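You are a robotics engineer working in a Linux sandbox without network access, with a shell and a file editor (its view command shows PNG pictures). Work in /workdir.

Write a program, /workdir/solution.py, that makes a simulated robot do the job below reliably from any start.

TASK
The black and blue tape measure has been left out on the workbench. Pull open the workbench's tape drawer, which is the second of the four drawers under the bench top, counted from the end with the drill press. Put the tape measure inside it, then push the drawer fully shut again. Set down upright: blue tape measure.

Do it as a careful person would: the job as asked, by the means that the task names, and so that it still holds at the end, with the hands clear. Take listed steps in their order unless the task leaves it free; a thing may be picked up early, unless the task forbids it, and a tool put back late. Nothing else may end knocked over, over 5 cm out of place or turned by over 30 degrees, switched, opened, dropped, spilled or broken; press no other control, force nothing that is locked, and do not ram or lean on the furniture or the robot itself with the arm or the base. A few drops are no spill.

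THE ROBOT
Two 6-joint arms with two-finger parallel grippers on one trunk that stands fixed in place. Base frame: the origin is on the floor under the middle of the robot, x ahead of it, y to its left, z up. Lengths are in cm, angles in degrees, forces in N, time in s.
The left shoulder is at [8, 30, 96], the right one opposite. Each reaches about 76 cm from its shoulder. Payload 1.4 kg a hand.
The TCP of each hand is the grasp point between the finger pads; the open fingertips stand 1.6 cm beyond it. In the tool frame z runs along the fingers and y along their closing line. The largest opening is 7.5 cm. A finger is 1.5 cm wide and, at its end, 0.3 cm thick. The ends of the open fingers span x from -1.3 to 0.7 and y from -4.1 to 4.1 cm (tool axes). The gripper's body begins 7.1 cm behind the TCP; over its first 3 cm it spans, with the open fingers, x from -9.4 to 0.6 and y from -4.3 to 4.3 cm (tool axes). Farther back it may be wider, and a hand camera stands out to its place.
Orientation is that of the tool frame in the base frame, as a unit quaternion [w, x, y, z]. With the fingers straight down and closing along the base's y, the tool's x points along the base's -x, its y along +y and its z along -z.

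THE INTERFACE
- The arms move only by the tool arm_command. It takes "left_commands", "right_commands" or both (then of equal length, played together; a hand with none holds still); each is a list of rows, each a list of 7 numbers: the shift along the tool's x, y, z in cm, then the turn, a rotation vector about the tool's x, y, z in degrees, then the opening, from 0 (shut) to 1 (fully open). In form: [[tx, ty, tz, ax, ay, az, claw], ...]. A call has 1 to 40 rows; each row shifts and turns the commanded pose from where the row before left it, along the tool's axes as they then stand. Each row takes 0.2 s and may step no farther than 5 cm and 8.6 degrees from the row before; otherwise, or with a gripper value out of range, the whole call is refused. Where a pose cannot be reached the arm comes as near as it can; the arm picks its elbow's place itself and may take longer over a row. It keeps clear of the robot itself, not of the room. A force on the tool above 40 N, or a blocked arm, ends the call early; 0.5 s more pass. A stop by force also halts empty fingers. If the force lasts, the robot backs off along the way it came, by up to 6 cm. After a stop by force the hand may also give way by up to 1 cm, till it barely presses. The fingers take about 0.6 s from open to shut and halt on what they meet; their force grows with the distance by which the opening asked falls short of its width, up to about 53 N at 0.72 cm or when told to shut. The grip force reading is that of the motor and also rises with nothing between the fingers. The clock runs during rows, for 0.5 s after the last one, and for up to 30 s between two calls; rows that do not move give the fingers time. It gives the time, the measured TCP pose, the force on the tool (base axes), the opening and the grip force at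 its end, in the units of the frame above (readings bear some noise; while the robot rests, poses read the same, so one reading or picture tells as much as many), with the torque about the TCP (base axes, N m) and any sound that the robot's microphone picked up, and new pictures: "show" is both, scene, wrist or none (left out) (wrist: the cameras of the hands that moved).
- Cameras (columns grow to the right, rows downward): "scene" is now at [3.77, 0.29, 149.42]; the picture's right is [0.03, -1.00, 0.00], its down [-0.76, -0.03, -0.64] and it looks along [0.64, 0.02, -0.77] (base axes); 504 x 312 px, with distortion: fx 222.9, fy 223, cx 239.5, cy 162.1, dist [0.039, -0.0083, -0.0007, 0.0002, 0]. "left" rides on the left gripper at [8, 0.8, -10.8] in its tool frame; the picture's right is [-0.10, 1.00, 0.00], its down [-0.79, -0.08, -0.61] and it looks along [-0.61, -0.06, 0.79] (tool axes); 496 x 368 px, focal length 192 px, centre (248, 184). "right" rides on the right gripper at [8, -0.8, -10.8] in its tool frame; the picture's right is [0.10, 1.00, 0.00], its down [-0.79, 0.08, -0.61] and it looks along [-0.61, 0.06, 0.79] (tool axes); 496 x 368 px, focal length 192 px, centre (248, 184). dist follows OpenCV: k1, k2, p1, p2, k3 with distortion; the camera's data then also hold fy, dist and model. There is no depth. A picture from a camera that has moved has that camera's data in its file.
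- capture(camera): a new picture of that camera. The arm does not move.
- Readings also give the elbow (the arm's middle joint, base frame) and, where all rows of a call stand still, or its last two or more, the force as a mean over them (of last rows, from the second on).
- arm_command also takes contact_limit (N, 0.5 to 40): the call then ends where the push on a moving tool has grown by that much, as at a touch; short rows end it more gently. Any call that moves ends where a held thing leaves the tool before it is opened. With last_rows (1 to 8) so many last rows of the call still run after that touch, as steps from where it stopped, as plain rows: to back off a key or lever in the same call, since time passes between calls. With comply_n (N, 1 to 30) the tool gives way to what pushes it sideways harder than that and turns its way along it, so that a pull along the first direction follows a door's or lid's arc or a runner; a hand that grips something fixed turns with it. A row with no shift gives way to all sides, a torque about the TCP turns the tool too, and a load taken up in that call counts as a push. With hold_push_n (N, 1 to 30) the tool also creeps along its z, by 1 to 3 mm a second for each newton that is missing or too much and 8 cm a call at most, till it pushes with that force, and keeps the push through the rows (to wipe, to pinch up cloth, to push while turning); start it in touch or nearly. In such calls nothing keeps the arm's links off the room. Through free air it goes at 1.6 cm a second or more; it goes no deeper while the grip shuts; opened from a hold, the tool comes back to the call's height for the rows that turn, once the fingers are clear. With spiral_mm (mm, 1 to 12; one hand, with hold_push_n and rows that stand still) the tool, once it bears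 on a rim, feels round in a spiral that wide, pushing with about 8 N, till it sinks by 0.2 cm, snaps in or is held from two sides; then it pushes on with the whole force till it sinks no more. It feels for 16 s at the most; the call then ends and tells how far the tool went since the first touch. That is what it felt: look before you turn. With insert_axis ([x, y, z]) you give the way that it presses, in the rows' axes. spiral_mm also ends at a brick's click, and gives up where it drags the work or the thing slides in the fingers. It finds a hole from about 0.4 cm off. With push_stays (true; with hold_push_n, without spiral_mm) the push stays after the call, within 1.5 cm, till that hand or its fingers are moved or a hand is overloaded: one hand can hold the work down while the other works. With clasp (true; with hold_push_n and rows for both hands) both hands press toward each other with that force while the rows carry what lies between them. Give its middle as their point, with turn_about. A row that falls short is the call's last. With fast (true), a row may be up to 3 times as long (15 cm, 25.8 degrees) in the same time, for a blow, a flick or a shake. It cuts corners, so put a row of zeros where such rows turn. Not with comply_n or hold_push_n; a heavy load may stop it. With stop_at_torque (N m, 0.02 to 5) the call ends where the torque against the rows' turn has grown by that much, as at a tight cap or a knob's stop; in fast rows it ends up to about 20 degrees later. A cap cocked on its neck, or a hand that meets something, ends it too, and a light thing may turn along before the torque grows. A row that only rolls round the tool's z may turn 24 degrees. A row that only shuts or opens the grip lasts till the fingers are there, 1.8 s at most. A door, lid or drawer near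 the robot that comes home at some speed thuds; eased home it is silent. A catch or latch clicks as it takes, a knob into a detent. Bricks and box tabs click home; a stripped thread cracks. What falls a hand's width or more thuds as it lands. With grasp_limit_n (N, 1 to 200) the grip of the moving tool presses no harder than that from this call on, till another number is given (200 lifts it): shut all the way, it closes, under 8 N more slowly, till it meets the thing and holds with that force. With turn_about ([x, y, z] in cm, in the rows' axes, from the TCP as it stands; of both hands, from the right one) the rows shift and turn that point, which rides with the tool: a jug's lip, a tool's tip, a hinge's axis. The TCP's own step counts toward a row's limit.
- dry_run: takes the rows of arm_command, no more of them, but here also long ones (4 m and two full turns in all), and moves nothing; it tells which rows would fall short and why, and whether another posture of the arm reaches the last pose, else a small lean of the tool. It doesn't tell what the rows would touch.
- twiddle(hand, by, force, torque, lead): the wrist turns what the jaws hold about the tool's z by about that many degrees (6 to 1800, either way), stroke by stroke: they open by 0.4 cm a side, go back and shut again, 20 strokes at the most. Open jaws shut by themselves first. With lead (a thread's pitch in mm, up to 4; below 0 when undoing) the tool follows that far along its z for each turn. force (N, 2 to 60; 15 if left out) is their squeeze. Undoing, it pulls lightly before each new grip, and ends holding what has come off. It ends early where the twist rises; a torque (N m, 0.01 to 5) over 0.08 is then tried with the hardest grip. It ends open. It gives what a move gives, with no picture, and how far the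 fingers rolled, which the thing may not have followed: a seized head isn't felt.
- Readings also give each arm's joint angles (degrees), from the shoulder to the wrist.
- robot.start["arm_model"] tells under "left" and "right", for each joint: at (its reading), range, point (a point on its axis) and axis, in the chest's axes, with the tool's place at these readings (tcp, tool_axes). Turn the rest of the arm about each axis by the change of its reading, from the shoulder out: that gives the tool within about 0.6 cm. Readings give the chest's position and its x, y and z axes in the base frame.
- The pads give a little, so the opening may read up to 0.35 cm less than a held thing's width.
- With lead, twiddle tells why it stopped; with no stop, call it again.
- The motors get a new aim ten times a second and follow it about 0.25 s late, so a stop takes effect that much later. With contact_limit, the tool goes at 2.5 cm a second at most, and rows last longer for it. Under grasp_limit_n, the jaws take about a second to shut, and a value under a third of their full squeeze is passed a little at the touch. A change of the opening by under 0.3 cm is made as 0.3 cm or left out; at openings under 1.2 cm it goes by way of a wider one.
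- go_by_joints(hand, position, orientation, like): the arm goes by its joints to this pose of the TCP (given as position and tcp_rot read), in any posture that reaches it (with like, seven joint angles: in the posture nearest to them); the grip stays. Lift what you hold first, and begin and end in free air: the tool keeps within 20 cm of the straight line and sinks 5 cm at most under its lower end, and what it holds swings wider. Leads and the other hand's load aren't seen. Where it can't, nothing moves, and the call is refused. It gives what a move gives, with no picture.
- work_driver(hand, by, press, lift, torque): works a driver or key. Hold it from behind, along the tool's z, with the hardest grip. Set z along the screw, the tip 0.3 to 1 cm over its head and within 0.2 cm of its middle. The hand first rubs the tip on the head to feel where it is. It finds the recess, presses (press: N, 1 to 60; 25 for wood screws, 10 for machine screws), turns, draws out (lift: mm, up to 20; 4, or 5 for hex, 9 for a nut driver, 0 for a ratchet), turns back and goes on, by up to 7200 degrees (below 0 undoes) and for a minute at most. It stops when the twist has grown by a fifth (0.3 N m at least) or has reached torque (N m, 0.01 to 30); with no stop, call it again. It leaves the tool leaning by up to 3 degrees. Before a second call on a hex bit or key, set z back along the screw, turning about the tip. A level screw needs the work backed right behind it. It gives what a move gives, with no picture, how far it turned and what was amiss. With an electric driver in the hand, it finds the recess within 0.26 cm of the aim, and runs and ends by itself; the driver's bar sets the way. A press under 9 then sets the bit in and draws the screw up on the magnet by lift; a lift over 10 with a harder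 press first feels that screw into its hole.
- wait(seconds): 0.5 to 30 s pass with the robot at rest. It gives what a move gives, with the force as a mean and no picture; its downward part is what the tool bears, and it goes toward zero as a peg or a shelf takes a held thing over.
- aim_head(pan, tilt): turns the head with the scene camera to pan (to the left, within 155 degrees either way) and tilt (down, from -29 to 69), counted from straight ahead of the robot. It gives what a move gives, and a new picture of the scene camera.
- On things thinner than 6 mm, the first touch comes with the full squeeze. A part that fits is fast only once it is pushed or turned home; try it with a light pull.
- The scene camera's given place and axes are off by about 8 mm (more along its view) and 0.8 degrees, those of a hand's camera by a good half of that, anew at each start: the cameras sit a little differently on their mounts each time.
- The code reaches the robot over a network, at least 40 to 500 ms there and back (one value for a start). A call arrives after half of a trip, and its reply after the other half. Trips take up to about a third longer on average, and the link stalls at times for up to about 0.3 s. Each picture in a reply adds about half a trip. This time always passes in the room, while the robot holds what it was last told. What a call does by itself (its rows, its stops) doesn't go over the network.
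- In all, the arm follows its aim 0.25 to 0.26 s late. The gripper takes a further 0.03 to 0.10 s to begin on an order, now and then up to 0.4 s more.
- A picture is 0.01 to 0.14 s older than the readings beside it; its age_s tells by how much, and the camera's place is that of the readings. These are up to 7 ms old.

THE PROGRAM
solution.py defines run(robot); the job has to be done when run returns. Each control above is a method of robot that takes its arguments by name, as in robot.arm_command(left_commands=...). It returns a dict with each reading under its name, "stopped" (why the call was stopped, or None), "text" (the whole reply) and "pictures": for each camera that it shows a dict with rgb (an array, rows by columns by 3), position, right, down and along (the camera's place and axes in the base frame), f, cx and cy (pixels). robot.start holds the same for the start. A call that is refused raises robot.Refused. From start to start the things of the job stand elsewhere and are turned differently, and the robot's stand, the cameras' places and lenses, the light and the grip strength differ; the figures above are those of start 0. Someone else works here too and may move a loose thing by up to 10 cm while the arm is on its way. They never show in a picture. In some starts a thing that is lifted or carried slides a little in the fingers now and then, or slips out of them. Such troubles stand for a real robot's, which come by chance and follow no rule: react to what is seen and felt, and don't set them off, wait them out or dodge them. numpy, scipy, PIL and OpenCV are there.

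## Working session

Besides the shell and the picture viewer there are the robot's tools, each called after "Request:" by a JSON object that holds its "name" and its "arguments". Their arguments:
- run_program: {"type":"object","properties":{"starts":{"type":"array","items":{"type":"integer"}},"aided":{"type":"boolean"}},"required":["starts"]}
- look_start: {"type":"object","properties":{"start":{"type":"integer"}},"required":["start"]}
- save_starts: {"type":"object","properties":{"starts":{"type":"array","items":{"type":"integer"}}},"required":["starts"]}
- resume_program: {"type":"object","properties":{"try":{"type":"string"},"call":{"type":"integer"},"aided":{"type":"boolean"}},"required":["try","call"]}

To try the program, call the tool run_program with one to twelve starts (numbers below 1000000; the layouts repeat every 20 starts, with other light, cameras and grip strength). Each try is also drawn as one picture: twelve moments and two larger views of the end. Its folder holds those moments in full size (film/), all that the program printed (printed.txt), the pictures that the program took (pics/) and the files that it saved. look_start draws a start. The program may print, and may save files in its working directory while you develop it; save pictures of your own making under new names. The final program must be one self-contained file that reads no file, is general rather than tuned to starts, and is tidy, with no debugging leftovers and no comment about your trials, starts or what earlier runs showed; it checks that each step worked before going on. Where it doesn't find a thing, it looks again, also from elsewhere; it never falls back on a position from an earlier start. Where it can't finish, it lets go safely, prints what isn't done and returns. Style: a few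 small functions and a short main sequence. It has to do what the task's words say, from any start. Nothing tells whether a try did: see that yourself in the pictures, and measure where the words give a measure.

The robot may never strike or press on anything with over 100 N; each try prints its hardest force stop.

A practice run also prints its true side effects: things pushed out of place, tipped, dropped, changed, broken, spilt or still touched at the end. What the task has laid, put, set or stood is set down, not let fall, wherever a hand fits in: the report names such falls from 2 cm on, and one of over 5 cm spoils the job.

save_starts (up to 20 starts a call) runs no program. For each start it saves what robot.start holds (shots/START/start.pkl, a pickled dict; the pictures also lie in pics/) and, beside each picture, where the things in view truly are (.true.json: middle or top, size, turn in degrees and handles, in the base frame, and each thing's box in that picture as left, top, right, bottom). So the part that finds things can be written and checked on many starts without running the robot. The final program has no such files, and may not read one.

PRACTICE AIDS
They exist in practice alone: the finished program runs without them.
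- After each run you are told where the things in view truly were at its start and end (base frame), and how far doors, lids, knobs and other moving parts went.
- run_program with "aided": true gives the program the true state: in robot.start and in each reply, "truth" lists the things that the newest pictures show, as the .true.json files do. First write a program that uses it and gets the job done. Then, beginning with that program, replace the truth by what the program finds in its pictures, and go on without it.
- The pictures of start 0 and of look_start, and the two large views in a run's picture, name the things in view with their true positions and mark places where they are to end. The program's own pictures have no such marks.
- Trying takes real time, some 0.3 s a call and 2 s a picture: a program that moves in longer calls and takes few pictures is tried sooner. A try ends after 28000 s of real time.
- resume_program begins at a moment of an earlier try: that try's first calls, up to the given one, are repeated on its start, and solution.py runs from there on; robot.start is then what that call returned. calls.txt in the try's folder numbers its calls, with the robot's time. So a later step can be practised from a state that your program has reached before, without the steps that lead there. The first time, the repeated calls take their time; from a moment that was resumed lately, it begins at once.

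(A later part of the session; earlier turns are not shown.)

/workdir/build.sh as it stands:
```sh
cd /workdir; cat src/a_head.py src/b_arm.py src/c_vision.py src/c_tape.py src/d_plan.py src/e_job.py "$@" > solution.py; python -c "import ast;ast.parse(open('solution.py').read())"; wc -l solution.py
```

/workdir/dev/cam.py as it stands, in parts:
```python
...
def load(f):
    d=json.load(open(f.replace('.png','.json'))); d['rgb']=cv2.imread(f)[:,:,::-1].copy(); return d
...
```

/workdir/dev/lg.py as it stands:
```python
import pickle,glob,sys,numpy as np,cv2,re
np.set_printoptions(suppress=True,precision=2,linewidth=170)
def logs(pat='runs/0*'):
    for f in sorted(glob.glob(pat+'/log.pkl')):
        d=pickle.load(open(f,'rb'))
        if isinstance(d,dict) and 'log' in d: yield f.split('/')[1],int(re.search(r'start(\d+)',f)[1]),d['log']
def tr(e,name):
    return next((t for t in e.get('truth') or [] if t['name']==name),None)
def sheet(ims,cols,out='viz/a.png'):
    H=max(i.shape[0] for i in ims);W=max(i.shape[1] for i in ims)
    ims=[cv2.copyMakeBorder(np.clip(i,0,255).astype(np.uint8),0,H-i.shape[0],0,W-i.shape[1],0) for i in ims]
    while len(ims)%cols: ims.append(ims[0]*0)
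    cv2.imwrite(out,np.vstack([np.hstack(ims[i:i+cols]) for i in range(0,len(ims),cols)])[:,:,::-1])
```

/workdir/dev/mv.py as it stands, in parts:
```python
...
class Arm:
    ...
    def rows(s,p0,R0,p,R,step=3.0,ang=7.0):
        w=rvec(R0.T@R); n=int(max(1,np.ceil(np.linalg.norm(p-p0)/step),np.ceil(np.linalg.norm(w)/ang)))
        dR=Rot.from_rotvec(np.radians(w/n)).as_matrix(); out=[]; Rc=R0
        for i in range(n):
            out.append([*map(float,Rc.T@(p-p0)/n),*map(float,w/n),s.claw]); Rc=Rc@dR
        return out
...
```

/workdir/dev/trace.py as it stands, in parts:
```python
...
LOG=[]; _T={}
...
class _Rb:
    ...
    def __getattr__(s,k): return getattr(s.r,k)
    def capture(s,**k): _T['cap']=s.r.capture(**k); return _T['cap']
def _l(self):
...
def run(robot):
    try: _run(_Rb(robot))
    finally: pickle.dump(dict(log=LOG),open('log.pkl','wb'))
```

View /workdir/runs/014_start0/film.png

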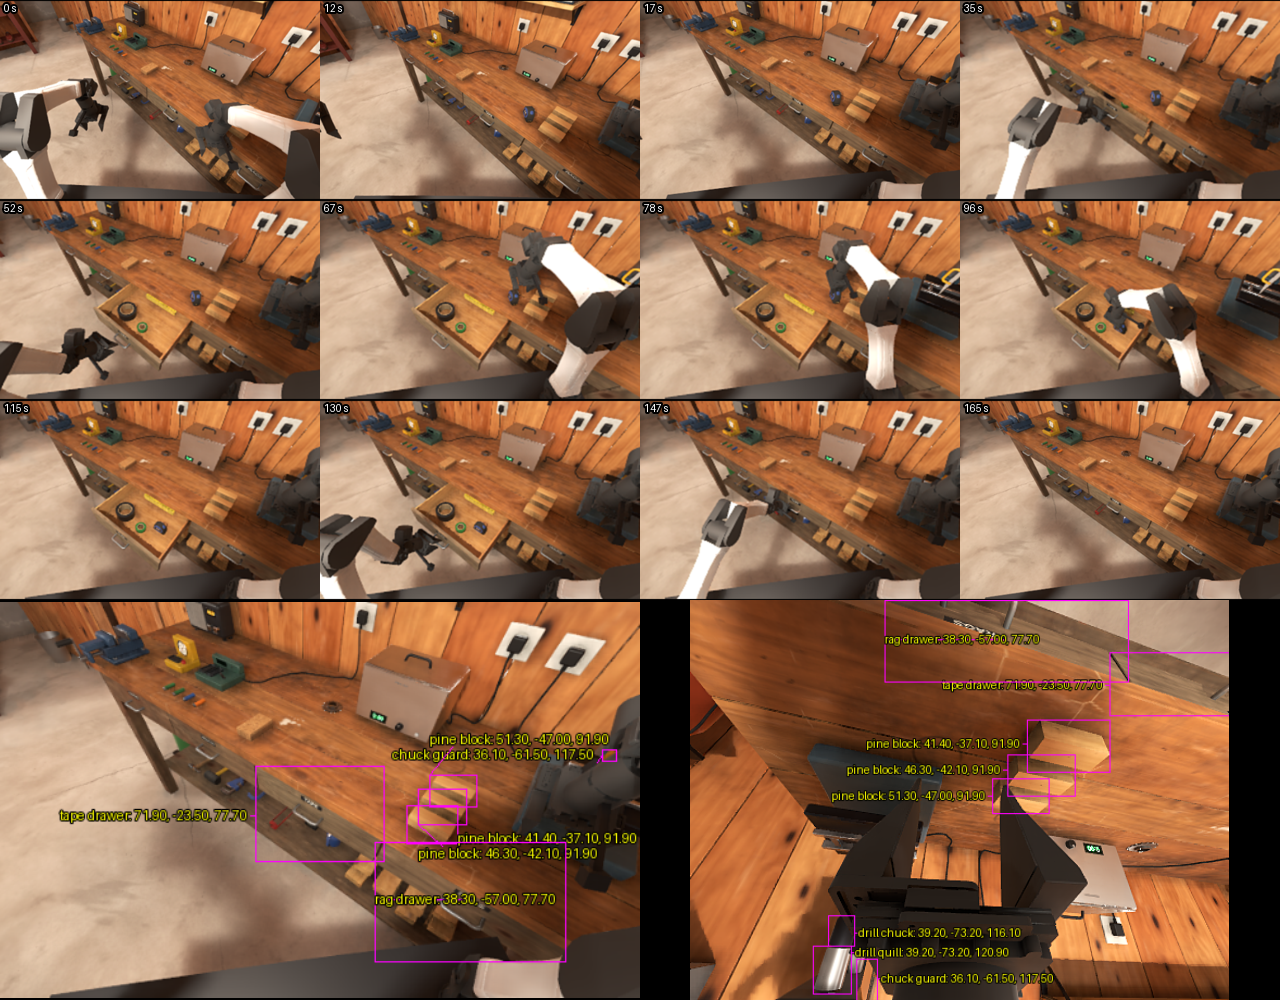

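Request:
{"name": "run_program", "arguments": {"starts": [4,13,12,19,9]}}

```text
start 4: the program ran to its end; ended at 154 s after 95 calls; force stops 1, the hardest at 40 N; side effects: none; picture: runs/015_start4/film.png
truly, at the start (base frame, cm): tape drawer middle [77.4, 4.3, 77.7], slid to 0.0 (shut 0.0, open 33.0); tape measure middle [64.4, -7.9, 93.3], turned -138.0 degrees; pine block middle [65.5, -27.0, 91.9], turned -90.0 degrees; sanding block middle [63.1, 43.0, 91.5], turned -180.0 degrees; pine block middle [72.5, -27.0, 91.9], turned -90.0 degrees; pine block middle [79.5, -27.0, 91.9], turned -90.0 degrees; rag drawer middle [77.4, -43.2, 77.7], slid to 0.0 (shut 0.0, open 33.0); rechargeable battery middle [65.5, 62.0, 90.7], turned -180.0 degrees
truly, at the end (base frame, cm): tape drawer middle [77.4, 4.3, 77.7], slid to 0.0 (shut 0.0, open 33.0); pine block middle [65.5, -27.0, 91.9], turned -90.0 degrees; sanding block middle [63.1, 43.0, 91.5], turned -180.0 degrees; pine block middle [72.5, -27.0, 91.9], turned -90.0 degrees; ultrasonic bath timer knob middle [95.1, -3.4, 93.2], turned to 0.0 degrees (shut 0.0, open 270.0); pine block middle [79.5, -27.0, 91.9], turned -90.0 degrees; bicycle sprocket middle [95.5, 23.0, 90.6], turned 90.0 degrees
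truly, parts that move: tape drawer slides from 0 (shut) to 330 (open) mm: 0 at the start, 0 to 250 on the way, 0 at the end; rag drawer slides from 0 (shut) to 330 (open) mm: 0 at the start, 0 to 0 on the way, 0 at the end; ultrasonic bath timer knob turns from 0 (shut) to 270 (open) degrees: 0 at the start, 0 to 0 on the way, 0 at the end; ultrasonic bath power button slides from 0 (shut) to 2 (open) mm: -0 at the start, -0 to -0 on the way, -0 at the end
H [-0.3,-0.,79.]
H [0.1,0.4,79.]
slid 25.0 op 0.97
H [-0.4,-24.1,79.4]
S [63.9,-6.9,93.3] +z y-139 b[12.,8.8,93.3]
P right 10.4 tilt45 goal [50.,-7.,78.8] +z y120 b[12.,-5.1,78.8]
F 1.88 [64.8,-6.8,94.3] +z y-133
T 1.83 [-0.9,-1.,0.7]
T 1.84 [-0.3,-0.,0.]
grip 3.19
down [50.8,-7.,81.5]
S [50.6,-7.2,78.8] +z y122 b[12.3,-4.4,78.8]
H [-0.4,-24.2,79.3]
slid 29.1 op 0.95
left arm stopped: stopped in row 3 (left hand): the arm was blocked (hand on something outside); the commanded pose is now the measured one
H None
left arm stopped: stopped in row 2 (left hand): the force on the tool passed its limit at 40 N (the readings are from after the stop); the commanded pose is now the measured one
H None
H None
Stopped, because the tape drawer's label does not show. Not done: shut the drawer.

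start 13: the program ran to its end; ended at 168 s after 77 calls; force stops 0; side effects: none; picture: runs/015_start13/film.png
truly, at the start (base frame, cm): tape drawer middle [73.0, 29.5, 77.7], slid to 0.0 (shut 0.0, open 33.0); tape measure middle [69.0, 12.6, 93.3], turned 124.0 degrees; sanding block middle [41.7, 46.7, 91.5], turned -135.0 degrees; wrench drawer middle [39.4, 63.1, 77.7], slid to 0.0 (shut 0.0, open 33.0)
truly, at the end (base frame, cm): tape drawer middle [72.9, 29.5, 77.7], slid to 0.01 (shut 0.0, open 33.0); tape measure middle [81.3, 18.6, 78.7], turned 119.0 degrees; sanding block middle [41.7, 46.7, 91.5], turned -135.0 degrees; rechargeable battery middle [23.7, 61.9, 90.7], turned -135.0 degrees; rechargeable battery middle [19.4, 66.1, 90.7], turned -135.0 degrees; wrench drawer middle [39.4, 63.1, 77.7], slid to 0.0 (shut 0.0, open 33.0); battery charger middle [30.4, 79.9, 93.2], turned -45.0 degrees
truly, parts that move: tape drawer slides from 0 (shut) to 330 (open) mm: 0 at the start, 0 to 285.1 on the way, 0.1 at the end; wrench drawer slides from 0 (shut) to 330 (open) mm: 0 at the start, 0 to 0 on the way, 0 at the end; charger switch turns from 0 (shut) to 50 (open) degrees: -0 at the start, -0 to -0 on the way, -0 at the end; ultrasonic bath timer knob turns from 0 (shut) to 270 (open) degrees: 0 at the start, 0 to 0 on the way, 0 at the end; ultrasonic bath power button slides from 0 (shut) to 2 (open) mm: -0 at the start, -0 to -0 on the way, -0 at the end; rag drawer slides from 0 (shut) to 330 (open) mm: 0 at the start, 0 to 0 on the way, 0 at the end
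H [-1.9,-2.1,80.7]
H [0.,0.1,80.5]
slid 28.8 op 0.97
H [0.5,-28.6,80.1]
S [69.4,12.6,93.3] +z y121 b[9.7,8.1,93.3]
P left 10.9 tilt57 goal [60.,0.1,78.7] +z y119 b[12.,-7.3,78.7]
F 1.97 [68.5,13.,92.8] +z y122
T 1.59 [0.,0.4,0.2]
T 1.47 [-0.1,-0.2,-0.]
grip 3.20
down [61.1,-0.9,79.4]
S [60.8,-1.8,78.8] +z y117 b[14.,-8.,78.7]
H [0.2,-28.9,80.3]
slid 28.8 op 0.97
H [0.2,0.1,80.6]
Done: the tape measure stands in the shut drawer.

start 12: the program ran to its end; ended at 148 s after 76 calls; force stops 0; side effects: none; picture: runs/015_start12/film.png
truly, at the start (base frame, cm): tape drawer middle [75.4, -19.9, 77.7], slid to 0.0 (shut 0.0, open 33.0); tape measure middle [52.7, -28.2, 93.3], turned 142.0 degrees; pine block middle [44.9, -33.6, 91.9], turned -135.0 degrees; pine block middle [49.9, -38.5, 91.9], turned -135.0 degrees; pine block middle [54.8, -43.5, 91.9], turned -135.0 degrees; rag drawer middle [41.8, -53.5, 77.7], slid to 0.0 (shut 0.0, open 33.0)
truly, at the end (base frame, cm): tape drawer middle [75.4, -19.9, 77.7], slid to 0.03 (shut 0.0, open 33.0); chuck guard middle [39.6, -58.0, 117.5], turned to 100.0 degrees (shut 0.0, open 100.0); pine block middle [44.9, -33.6, 91.9], turned -135.0 degrees; pine block middle [49.9, -38.5, 91.9], turned -135.0 degrees; pine block middle [54.8, -43.5, 91.9], turned -135.0 degrees; rag drawer middle [41.8, -53.5, 77.7], slid to 0.0 (shut 0.0, open 33.0)
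truly, parts that move: tape drawer slides from 0 (shut) to 330 (open) mm: 0 at the start, 0 to 284.2 on the way, 0.3 at the end; rag drawer slides from 0 (shut) to 330 (open) mm: 0 at the start, 0 to 0 on the way, 0 at the end; chuck guard turns from 0 (shut) to 100 (open) degrees: 100 at the start, 100 to 100 on the way, 100 at the end; drill switch turns from 0 (shut) to 50 (open) degrees: -0 at the start, -0 to -0 on the way, -0 at the end; drill speed dial turns from 0 (shut) to 120 (open) degrees: 0 at the start, 0 to 0 on the way, 0 at the end; drill feed handle turns from 0 (shut) to 100 (open) degrees: -0 at the start, -0 to -0 on the way, -0 at the end; ultrasonic bath timer knob turns from 0 (shut) to 270 (open) degrees: 0 at the start, 0 to 0 on the way, 0 at the end; ultrasonic bath power button slides from 0 (shut) to 2 (open) mm: -0 at the start, -0 to -0 on the way, -0 at the end
H [0.,-0.2,81.]
H [0.6,-0.5,81.]
slid 28.9 op 0.97
H [0.2,-29.3,80.1]
S [51.8,-28.7,93.3] +z y139 b[22.2,12.1,93.3]
P right 11.8 tilt24 goal [44.,-6.2,78.7] +z y165 b[12.,-9.4,78.7]
F 1.97 [53.5,-28.6,92.4] +z y145
T 1.97 [-0.9,0.4,1.]
T 1.93 [0.1,0.1,0.]
grip 3.17
down [44.9,-6.,81.1]
S [42.9,-6.4,78.8] +z y158 b[13.,-10.,78.7]
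H [-0.1,-29.,80.]
slid 29.0 op 0.97
H [0.1,-0.,81.]
Done: the tape measure stands in the shut drawer.

start 19: the program ran to its end; ended at 149 s after 76 calls; force stops 0; side effects: none; picture: runs/015_start19/film.png
truly, at the start (base frame, cm): tape drawer middle [75.4, -19.9, 77.7], slid to 0.0 (shut 0.0, open 33.0); tape measure middle [50.2, -22.2, 93.3], turned -55.0 degrees; pine block middle [44.9, -33.6, 91.9], turned -135.0 degrees; pine block middle [49.9, -38.5, 91.9], turned -135.0 degrees; pine block middle [54.8, -43.5, 91.9], turned -135.0 degrees; rag drawer middle [41.8, -53.5, 77.7], slid to 0.0 (shut 0.0, open 33.0)
truly, at the end (base frame, cm): tape drawer middle [75.4, -19.9, 77.7], slid to 0.01 (shut 0.0, open 33.0); chuck guard middle [39.6, -58.0, 117.5], turned to 100.0 degrees (shut 0.0, open 100.0); pine block middle [44.9, -33.6, 91.9], turned -135.0 degrees; pine block middle [49.9, -38.5, 91.9], turned -135.0 degrees; pine block middle [54.8, -43.5, 91.9], turned -135.0 degrees; rag drawer middle [41.8, -53.5, 77.7], slid to 0.0 (shut 0.0, open 33.0)
truly, parts that move: tape drawer slides from 0 (shut) to 330 (open) mm: 0 at the start, 0 to 287.8 on the way, 0.1 at the end; rag drawer slides from 0 (shut) to 330 (open) mm: 0 at the start, 0 to 0 on the way, 0 at the end; chuck guard turns from 0 (shut) to 100 (open) degrees: 100 at the start, 100 to 100 on the way, 100 at the end; drill chuck turns from 0 (shut) to 360 (open) degrees: 0 at the start, 0 to 0 on the way, 0 at the end; drill switch turns from 0 (shut) to 50 (open) degrees: -0 at the start, -0 to -0 on the way, -0 at the end; drill speed dial turns from 0 (shut) to 120 (open) degrees: -0 at the start, -0 to -0 on the way, -0 at the end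; drill feed handle turns from 0 (shut) to 100 (open) degrees: -0 at the start, -0 to -0 on the way, -0 at the end; ultrasonic bath timer knob turns from 0 (shut) to 270 (open) degrees: 0 at the start, 0 to 0 on the way, 0 at the end
H [-0.6,-0.7,77.7]
H [0.1,0.4,77.8]
slid 29.1 op 0.98
H [0.4,-28.5,77.7]
S [50.,-21.4,93.3] +z y-54 b[19.5,6.,93.3]
P right 16.7 tilt24 goal [45.9,-6.5,78.8] +z y-46 b[12.,-7.5,78.8]
F 1.97 [50.8,-22.4,93.2] +z y-54
T 1.97 [-0.1,0.2,0.3]
T 1.85 [-0.1,-0.2,-0.2]
grip 3.16
down [45.9,-6.,80.]
S [46.3,-5.9,78.8] +z y-39 b[11.3,-7.6,78.8]
H [0.5,-28.6,77.7]
slid 29.0 op 0.98
H [0.,0.4,77.9]
Done: the tape measure stands in the shut drawer.

start 9: the program ran to its end; ended at 194 s after 102 calls; force stops 0; side effects: none; picture: runs/015_start9/film.png
truly, at the start (base frame, cm): tape drawer middle [71.9, -23.5, 77.7], slid to 0.0 (shut 0.0, open 33.0); tape measure middle [56.3, -21.2, 93.3], turned -52.0 degrees; pine block middle [41.4, -37.1, 91.9], turned -135.0 degrees; pine block middle [46.3, -42.1, 91.9], turned -135.0 degrees; pine block middle [51.3, -47.0, 91.9], turned -135.0 degrees; rag drawer middle [38.3, -57.0, 77.7], slid to 0.0 (shut 0.0, open 33.0)
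truly, at the end (base frame, cm): tape drawer middle [71.9, -23.5, 77.7], slid to -0.0 (shut 0.0, open 33.0); chuck guard middle [36.1, -61.5, 117.5], turned to 100.0 degrees (shut 0.0, open 100.0); pine block middle [41.4, -37.1, 91.9], turned -135.0 degrees; pine block middle [46.3, -42.1, 91.9], turned -135.0 degrees; pine block middle [51.3, -47.0, 91.9], turned -135.0 degrees; drill chuck middle [39.2, -73.2, 116.1], turned to 0.0 degrees (shut 0.0, open 360.0); drill quill middle [39.2, -73.2, 120.9], slid to -0.0 (shut 0.0, open 5.5); rag drawer middle [38.3, -57.0, 77.7], slid to 0.0 (shut 0.0, open 33.0)
truly, parts that move: tape drawer slides from 0 (shut) to 330 (open) mm: 0 at the start, 0 to 284.2 on the way, -0 at the end; rag drawer slides from 0 (shut) to 330 (open) mm: 0 at the start, 0 to 0 on the way, 0 at the end; chuck guard turns from 0 (shut) to 100 (open) degrees: 100 at the start, 100 to 100 on the way, 100 at the end; drill chuck turns from 0 (shut) to 360 (open) degrees: 0 at the start, 0 to 0 on the way, 0 at the end; drill quill slides from 0 (shut) to 55 (open) mm: -0 at the start, -0 to -0 on the way, -0 at the end; drill switch turns from 0 (shut) to 50 (open) degrees: -0 at the start, -0 to -0 on the way, -0 at the end; drill speed dial turns from 0 (shut) to 120 (open) degrees: 0 at the start, 0 to 0 on the way, 0 at the end; ultrasonic bath timer knob turns from 0 (shut) to 270 (open) degrees: 0 at the start, 0 to 0 on the way, 0 at the end
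H [0.2,-2.9,82.2]
H [0.3,-0.4,82.1]
slid 28.8 op 0.94
H [-0.6,-28.9,81.5]
S [55.3,-21.5,93.3] +z y-55 b[9.3,10.2,93.3]
P right 15.9 tilt24 goal [41.1,-11.2,78.7] +z y-45 b[12.,-7.1,78.7]
F 1.94 [57.1,-20.9,94.3] +z y-53
T 1.97 [-0.3,0.4,-0.]
T 1.99 [-0.,-0.3,-0.4]
grip 3.20
right arm stopped: stopped in row 5 (right hand): the held thing left the tool; the commanded pose is now the measured one
down [52.1,-17.7,98.6]
the tape measure slipped out of the fingers; looking again
S [53.6,-19.9,93.3] +z y-52 b[9.4,7.9,93.3]
P right 16.2 tilt24 goal [41.1,-11.2,78.7] +z y-45 b[12.,-7.1,78.7]
F 1.97 [55.5,-19.4,94.3] +z y-51
T 1.95 [-0.5,0.4,0.]
T 1.99 [-0.,-0.3,-0.4]
grip 3.17
down [41.6,-11.,79.8]
S [40.2,-12.6,78.8] +z y-44 b[13.7,-6.7,78.7]
H [-0.6,-28.8,81.6]
slid 28.8 op 0.96
H [-0.,-0.,82.2]
Done: the tape measure stands in the shut drawer.
```

```bash
cd /workdir && ls runs/015_start4 runs/015_start4/film runs/015_start4/pics | head -70 | tr '\n' ' '; sed -n 62,96p runs/015_start4/calls.txt | cut -c1-220
```

```text
runs/015_start4: calls.txt film film.png log.pkl pics printed.txt solution.py  runs/015_start4/film: 00_0s.png 01_8s.png 02_13s.png 03_25s.png 04_50s.png 05_58s.png 06_79s.png 07_89s.png 08_107s.png 09_121s.png 10_144s.png 11_154s.png  runs/015_start4/pics: 000_left.json 000_left.png 000_right.json 000_right.png 000_scene.json 000_scene.png 002_left.json 002_left.png 005_right.json 005_right.png 006_scene.json 006_scene.png 007_scene.json 007_scene.png 008_scene.json 008_scene.png 009_scene.json 009_scene.png 013_left.json 013_left.png 015_left.json 015_left.png 032_left.json 032_left.png 035_scene.json 035_scene.png 038_right.json 038_right.png 042_right.json 042_right.png 046_right.json 046_right.png 070_scene.json 070_scene.png 074_left.json 074_left.png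 104_left.json 104_left.png 109_left.json 109_left.png 115_left.json 115_left.png 62 110.8 s arm_command
63 112.1 s arm_command
64 112.9 s arm_command
65 114.3 s arm_command
66 116.6 s arm_command
67 119.0 s arm_command
68 121.3 s arm_command
69 123.7 s arm_command
70 125.3 s arm_command
71 126.8 s arm_command
72 128.4 s arm_command
73 129.9 s arm_command
74 131.5 s arm_command
75 133.1 s arm_command
76 134.6 s arm_command
77 136.2 s arm_command
78 137.3 s arm_command
79 139.2 s arm_command
80 140.6 s arm_command
81 141.5 s arm_command
82 142.9 s arm_command
83 144.1 s arm_command
84 145.0 s arm_command
85 145.1 s capture
86 146.4 s arm_command
87 147.4 s arm_command
88 148.3 s arm_command
89 149.2 s arm_command
90 149.3 s capture
91 150.8 s arm_command
92 151.8 s arm_command
93 152.7 s arm_command
94 153.7 s arm_command
95 153.7 s capture
```

View /workdir/runs/015_start4/film.png

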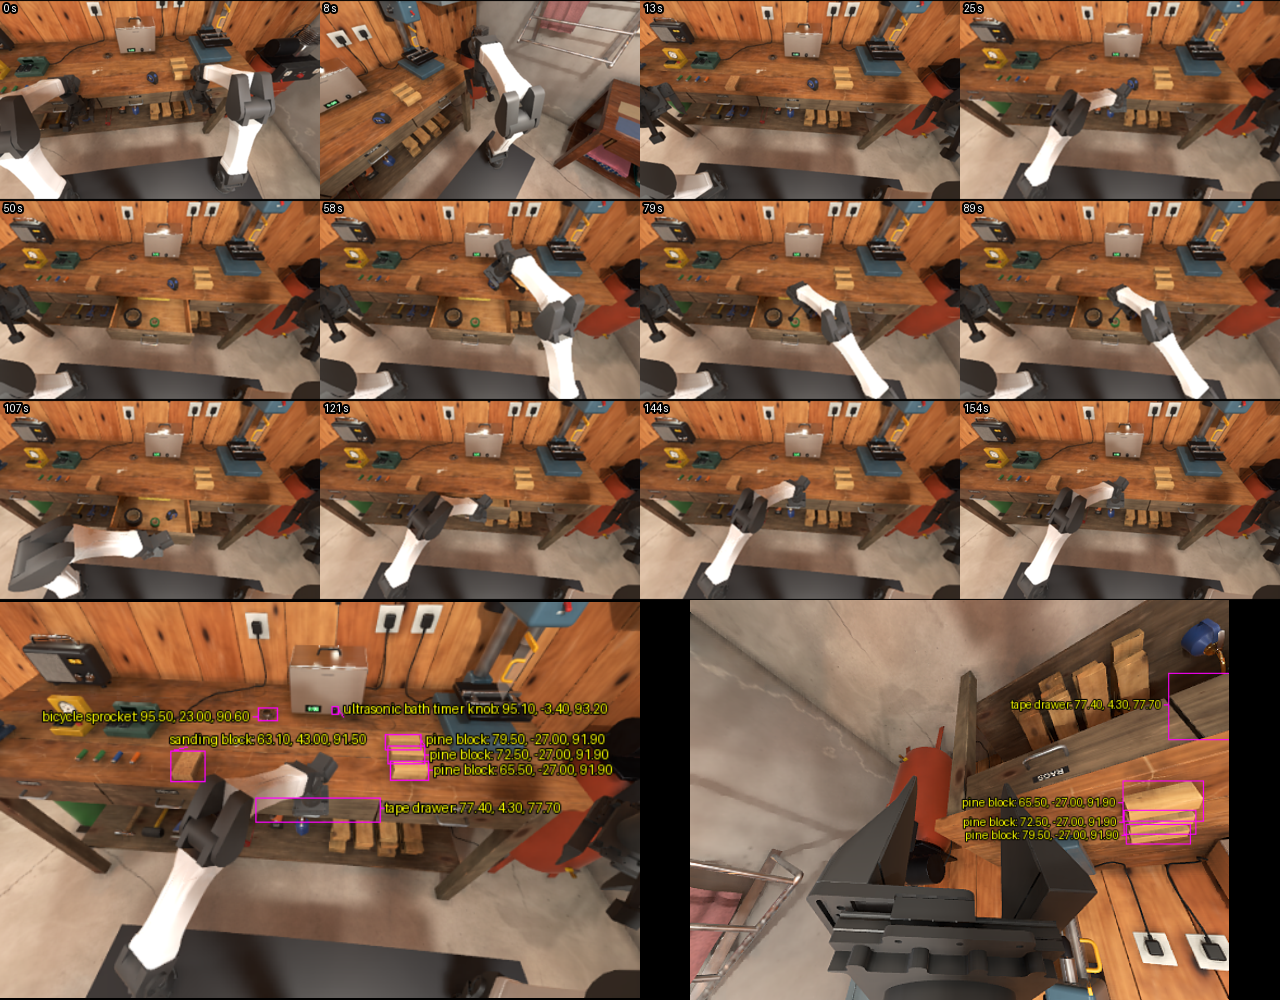

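```bash
cd /workdir && python - <<'EOF'
s=open('dev/trace.py').read()
s=s.replace("""    def capture(s,**k):""","""    def arm_command(s,**k):
        r=s.r.arm_command(**k); side='left' if 'left_commands' in k else 'right'
        CALLS.append(dict(side=side,rows=k[side+'_commands'],by=[f.name for f in __import__('traceback').extract_stack()[-6:-1]],**{n:v for n,v in r.items() if n not in('pictures',)})); return r
    def capture(s,**k):""").replace("LOG=[];","LOG=[]; CALLS=[];").replace("dict(log=LOG)","dict(log=LOG,calls=CALLS)")
open('dev/trace.py','w').write(s)
EOF
sh build.sh dev/trace.py
cat > dev/calls.py <<'EOF'
import sys; sys.path.insert(0,'dev')
from lg import *
from scipy.spatial.transform import Rotation
C=pickle.load(open(sys.argv[1]+'/log.pkl','rb'))['calls']; pat=sys.argv[2]
for i,c in enumerate(C):
    by=[b for b in c['by'] if b not in('send','g','follow','<lambda>')]
    if re.search(pat,' '.join(by)):
        s=c['side']; w,x,y,z=c[s+'_tcp_rot']; R=Rotation.from_quat([x,y,z,w]).as_matrix(); rows=np.array(c['rows'])
        print(i,by[-1],s[0],'cmd',(R@rows[:,:3].sum(0)).round(1),'p',np.array(c[s+'_position']).round(1),'z',R[:,2],'F',np.array(c.get(s+'_mean force',c[s+'_contact_force'])).round(),c[s+'_opening'],'STOP' if c['stopped'] else '',np.array(c[s+'_joint angles']).round() if len(sys.argv)>3 else '')
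EOF
```

```text
1202 solution.py
```

Request:
{"name": "run_program", "arguments": {"starts": [4]}}

```text
start 4: the program ran to its end; ended at 156 s after 97 calls; force stops 0; side effects: none; picture: runs/016_start4/film.png
truly, at the start (base frame, cm): tape drawer middle [77.4, 4.3, 77.7], slid to 0.0 (shut 0.0, open 33.0); tape measure middle [64.4, -7.9, 93.3], turned -138.0 degrees; pine block middle [65.5, -27.0, 91.9], turned -90.0 degrees; sanding block middle [63.1, 43.0, 91.5], turned -180.0 degrees; pine block middle [72.5, -27.0, 91.9], turned -90.0 degrees; pine block middle [79.5, -27.0, 91.9], turned -90.0 degrees; rag drawer middle [77.4, -43.2, 77.7], slid to 0.0 (shut 0.0, open 33.0); rechargeable battery middle [65.5, 62.0, 90.7], turned -180.0 degrees
truly, at the end (base frame, cm): tape drawer middle [77.4, 4.3, 77.7], slid to 0.0 (shut 0.0, open 33.0); pine block middle [65.5, -27.0, 91.9], turned -90.0 degrees; sanding block middle [63.1, 43.0, 91.5], turned -180.0 degrees; pine block middle [72.5, -27.0, 91.9], turned -90.0 degrees; ultrasonic bath timer knob middle [95.1, -3.4, 93.2], turned to 0.0 degrees (shut 0.0, open 270.0); pine block middle [79.5, -27.0, 91.9], turned -90.0 degrees; bicycle sprocket middle [95.5, 23.0, 90.6], turned 90.0 degrees
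truly, parts that move: tape drawer slides from 0 (shut) to 330 (open) mm: 0 at the start, 0 to 254.6 on the way, 0 at the end; rag drawer slides from 0 (shut) to 330 (open) mm: 0 at the start, 0 to 0 on the way, 0 at the end; ultrasonic bath timer knob turns from 0 (shut) to 270 (open) degrees: 0 at the start, 0 to 0 on the way, 0 at the end; ultrasonic bath power button slides from 0 (shut) to 2 (open) mm: -0 at the start, -0 to -0 on the way, -0 at the end
H [-0.4,-0.1,79.1]
H [0.2,0.4,79.]
slid 25.4 op 0.97
H [-0.5,-24.5,79.5]
S [63.7,-6.9,93.3] +z y-141 b[12.1,8.6,93.3]
P right 11.6 tilt48 goal [51.5,-4.9,78.7] +z y-150 b[10.,-3.6,78.7]
F 1.74 [64.9,-6.7,94.5] +z y-133
T 1.85 [-0.8,-1.3,0.5]
T 1.88 [-0.3,0.2,-0.]
grip 3.17
down [52.7,-3.5,80.3]
S [53.3,-3.6,78.8] +z y-154 b[8.6,-1.8,78.7]
H [-0.5,-24.6,79.4]
slid 28.9 op 0.99
H None
H None
H None
Stopped, because the tape drawer's label does not show. Not done: shut the drawer.
```

```bash
cd /workdir && python dev/calls.py runs/016_start4 'slide|take_handle|leave' j | cut -c1-200
```

```text
4 go l cmd [ 2.9  0.5 -6.2] p [52.7  7.3 83.6] z [ 0.42  0.02 -0.91] F [-8.  5. -0.] 4.19  [ 35.  48.   0.  74.  37. 105. -58.]
5 go l cmd [ 1.4 -2.4 -1.8] p [54.5  5.3 81.9] z [ 0.43 -0.   -0.9 ] F [-8.  6.  0.] 4.19  [ 35.  55.   0.  65.  38. 104. -57.]
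6 go l cmd [-0.4 -0.3 -0.2] p [54.2  4.7 81.8] z [ 0.42 -0.01 -0.91] F [-2.  2.  1.] 4.19  [ 36.  56.   0.  64.  39. 104. -57.]
7 go l cmd [ 1.2  0.3 -2.9] p [55.2  4.7 78.7] z [ 0.41  0.01 -0.91] F [ 0. -1. -0.] 4.19  [ 35.  62.   0.  60.  38. 104. -57.]
8 grip l cmd [0. 0. 0.] p [55.7  4.8 78.9] z [ 0.42  0.01 -0.91] F [-2.  2.  1.] 0.99  [ 35.  62.   0.  60.  38. 104. -61.]
9 slide l cmd [-7.   0.1 -0.6] p [51.6  4.5 78.9] z [ 0.49 -0.01 -0.87] F [15. -2.  0.] 0.99  [ 39.  51.   0.  82.  22. 107. -59.]
10 slide l cmd [-7.  -0.  -0.5] p [44.5  4.6 79. ] z [ 0.49  0.02 -0.87] F [13.  0.  0.] 0.99  [ 45.  43.   0.  98.  18. 111. -52.]
11 slide l cmd [-7.  -0.1 -0.6] p [37.3  4.8 79.1] z [ 0.49  0.06 -0.87] F [12.  1.  0.] 0.99  [ 53.  36.   0. 110.  18. 116. -44.]
12 slide l cmd [-7.  -0.2 -0.6] p [30.2  4.9 79.3] z [ 0.5   0.09 -0.86] F [11.  2.  0.] 0.99  [ 63.  32.   0. 118.  21. 119. -32.]
13 slide l cmd [1.5 0.  0.1] p [30.3  4.9 79.3] z [ 0.49  0.09 -0.87] F [1. 5. 1.] 0.97  [ 63.  32.   0. 117.  22. 118. -33.]
14 grip l cmd [0. 0. 0.] p [29.1  3.5 78.5] z [ 0.42  0.03 -0.91] F [0. 2. 0.] 4.19  [ 63.  32.   0. 116.  21. 113. -29.]
15 go l cmd [-2.9 -0.2  6.4] p [26.1  3.4 84.2] z [ 0.42  0.03 -0.91] F [ 0. -1. -2.] 4.18  [ 67.  22.   0. 115.  34. 113. -24.]
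45 travel l cmd [-31.2 -16.8 -32.5] p [28.   6.9 86. ] z [ 0.43 -0.   -0.9 ] F [ 1. -0.  2.] 4.18  [ 61.  14.   0. 122.  31. 112. -30.]
46 go l cmd [-0.6  0.3 -0.7] p [27.4  7.1 85.3] z [ 0.43  0.01 -0.91] F [ 1. -3.  2.] 4.18  [ 62.  14.   0. 123.  30. 112. -30.]
47 go l cmd [ 1.7 -1.7 -3.1] p [28.9  5.9 81.9] z [ 0.42  0.01 -0.91] F [-2.  1.  1.] 4.18  [ 61.  22.   0. 122.  24. 112. -31.]
48 go l cmd [ 0.2 -0.5  0.2] p [29.1  5.4 82. ] z [ 0.43  0.   -0.9 ] F [-2.  3.  1.] 4.18  [ 61.  23.   0. 121.  24. 112. -31.]
49 go l cmd [ 1.3  0.  -2.8] p [30.4  5.2 79.4] z [ 0.42  0.   -0.91] F [-1.  2.  2.] 4.18  [ 59.  28.   0. 120.  18. 111. -33.]
50 grip l cmd [0. 0. 0.] p [30.4  5.2 79.4] z [ 0.41 -0.   -0.91] F [-1.  2.  2.] 0.99  [ 59.  28.   0. 120.  19. 110. -37.]
51 slide l cmd [ 7.  -0.  -0.6] p [34.4  5.2 79.3] z [ 0.32 -0.01 -0.95] F [-12.   0.   7.] 0.97  [ 52.  32.   0. 112.  24. 104. -44.]
52 slide l cmd [ 7.  -0.  -0.7] p [40.7  5.2 79.2] z [ 0.31 -0.01 -0.95] F [-13.   0.   6.] 0.97  [ 45.  39.   0.  99.  28. 102. -50.]
53 slide l cmd [ 6.9 -0.  -0.8] p [47.4  5.1 79.2] z [ 0.29 -0.02 -0.96] F [-14.   1.   5.] 0.97  [ 39.  49.   0.  81.  36. 100. -56.]
54 slide l cmd [ 6.8 -0.  -0.9] p [53.7  5.  79.2] z [ 0.28 -0.02 -0.96] F [-17.   1.   4.] 0.97  [ 34.  62.   0.  55.  49.  98. -60.]
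55 slide l cmd [ 0.5 -0.  -0.1] p [54.2  5.  79.2] z [ 0.28 -0.02 -0.96] F [-17.   2.   4.] 0.97  [ 34.  64.   0.  52.  50.  98. -61.]
56 slide l cmd [ 0.5 -0.  -0.1] p [54.7  5.  79.2] z [ 0.28 -0.02 -0.96] F [-16.   1.   4.] 0.97  [ 34.  66.   0.  48.  52.  98. -61.]
57 slide l cmd [ 0.5 -0.  -0.1] p [55.2  5.  79.2] z [ 0.27 -0.02 -0.96] F [-17.   2.   4.] 0.97  [ 33.  67.   0.  46.  53.  98. -61.]
58 slide l cmd [ 0.5 -0.  -0.1] p [55.7  4.9 79.2] z [ 0.27 -0.02 -0.96] F [-18.   2.   4.] 0.97  [ 33.  69.   0.  42.  55.  98. -62.]
59 slide l cmd [ 0.5 -0.  -0.1] p [56.1  4.9 79.2] z [ 0.27 -0.02 -0.96] F [-16.   1.   5.] 0.97  [ 33.  71.   0.  38.  57.  98. -62.]
60 slide l cmd [ 0.5 -0.  -0.1] p [56.3  4.8 79.2] z [ 0.26 -0.02 -0.97] F [-10.  -3.   6.] 0.97  [ 33.  74.   0.  32.  61.  97. -62.]
61 slide l cmd [ 0.5 -0.  -0.1] p [56.5  4.7 79.2] z [ 0.25 -0.02 -0.97] F [-6. -7.  6.] 0.97  [ 32.  78.   0.  23.  66.  97. -62.]
62 slide l cmd [ 0.5 -0.  -0.1] p [56.5  4.8 80. ] z [ 0.24 -0.03 -0.97] F [-15.  -2.   8.] 0.97  [ 32.  80.   0.  18.  70.  96. -62.]
63 slide l cmd [ 0.5  0.  -0.1] p [55.4  5.5 78.2] z [ 0.19  0.01 -0.98] F [-6. -8.  5.] 0.97  [ 32.  82.   0.  16.  72.  96. -62.]
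64 slide l cmd [-4.4  0.2 -0.4] p [59.4  2.7 81.3] z [ 0.48 -0.17 -0.86] F [ 5. -6. -0.] 0.99  [ 33.  62.   0.  56.  32.  97. -64.]
65 grip l cmd [0. 0. 0.] p [57.2  6.5 79.7] z [ 0.41 -0.03 -0.91] F [-8.  4.  2.] 4.19  [ 32.  61.   0.  59.  38. 101. -61.]
66 go l cmd [-2.9  0.1  6.4] p [55.   7.  85.4] z [ 0.42 -0.01 -0.91] F [10. -6.  0.] 4.19  [ 33.  51.   0.  64.  43. 102. -60.]
```

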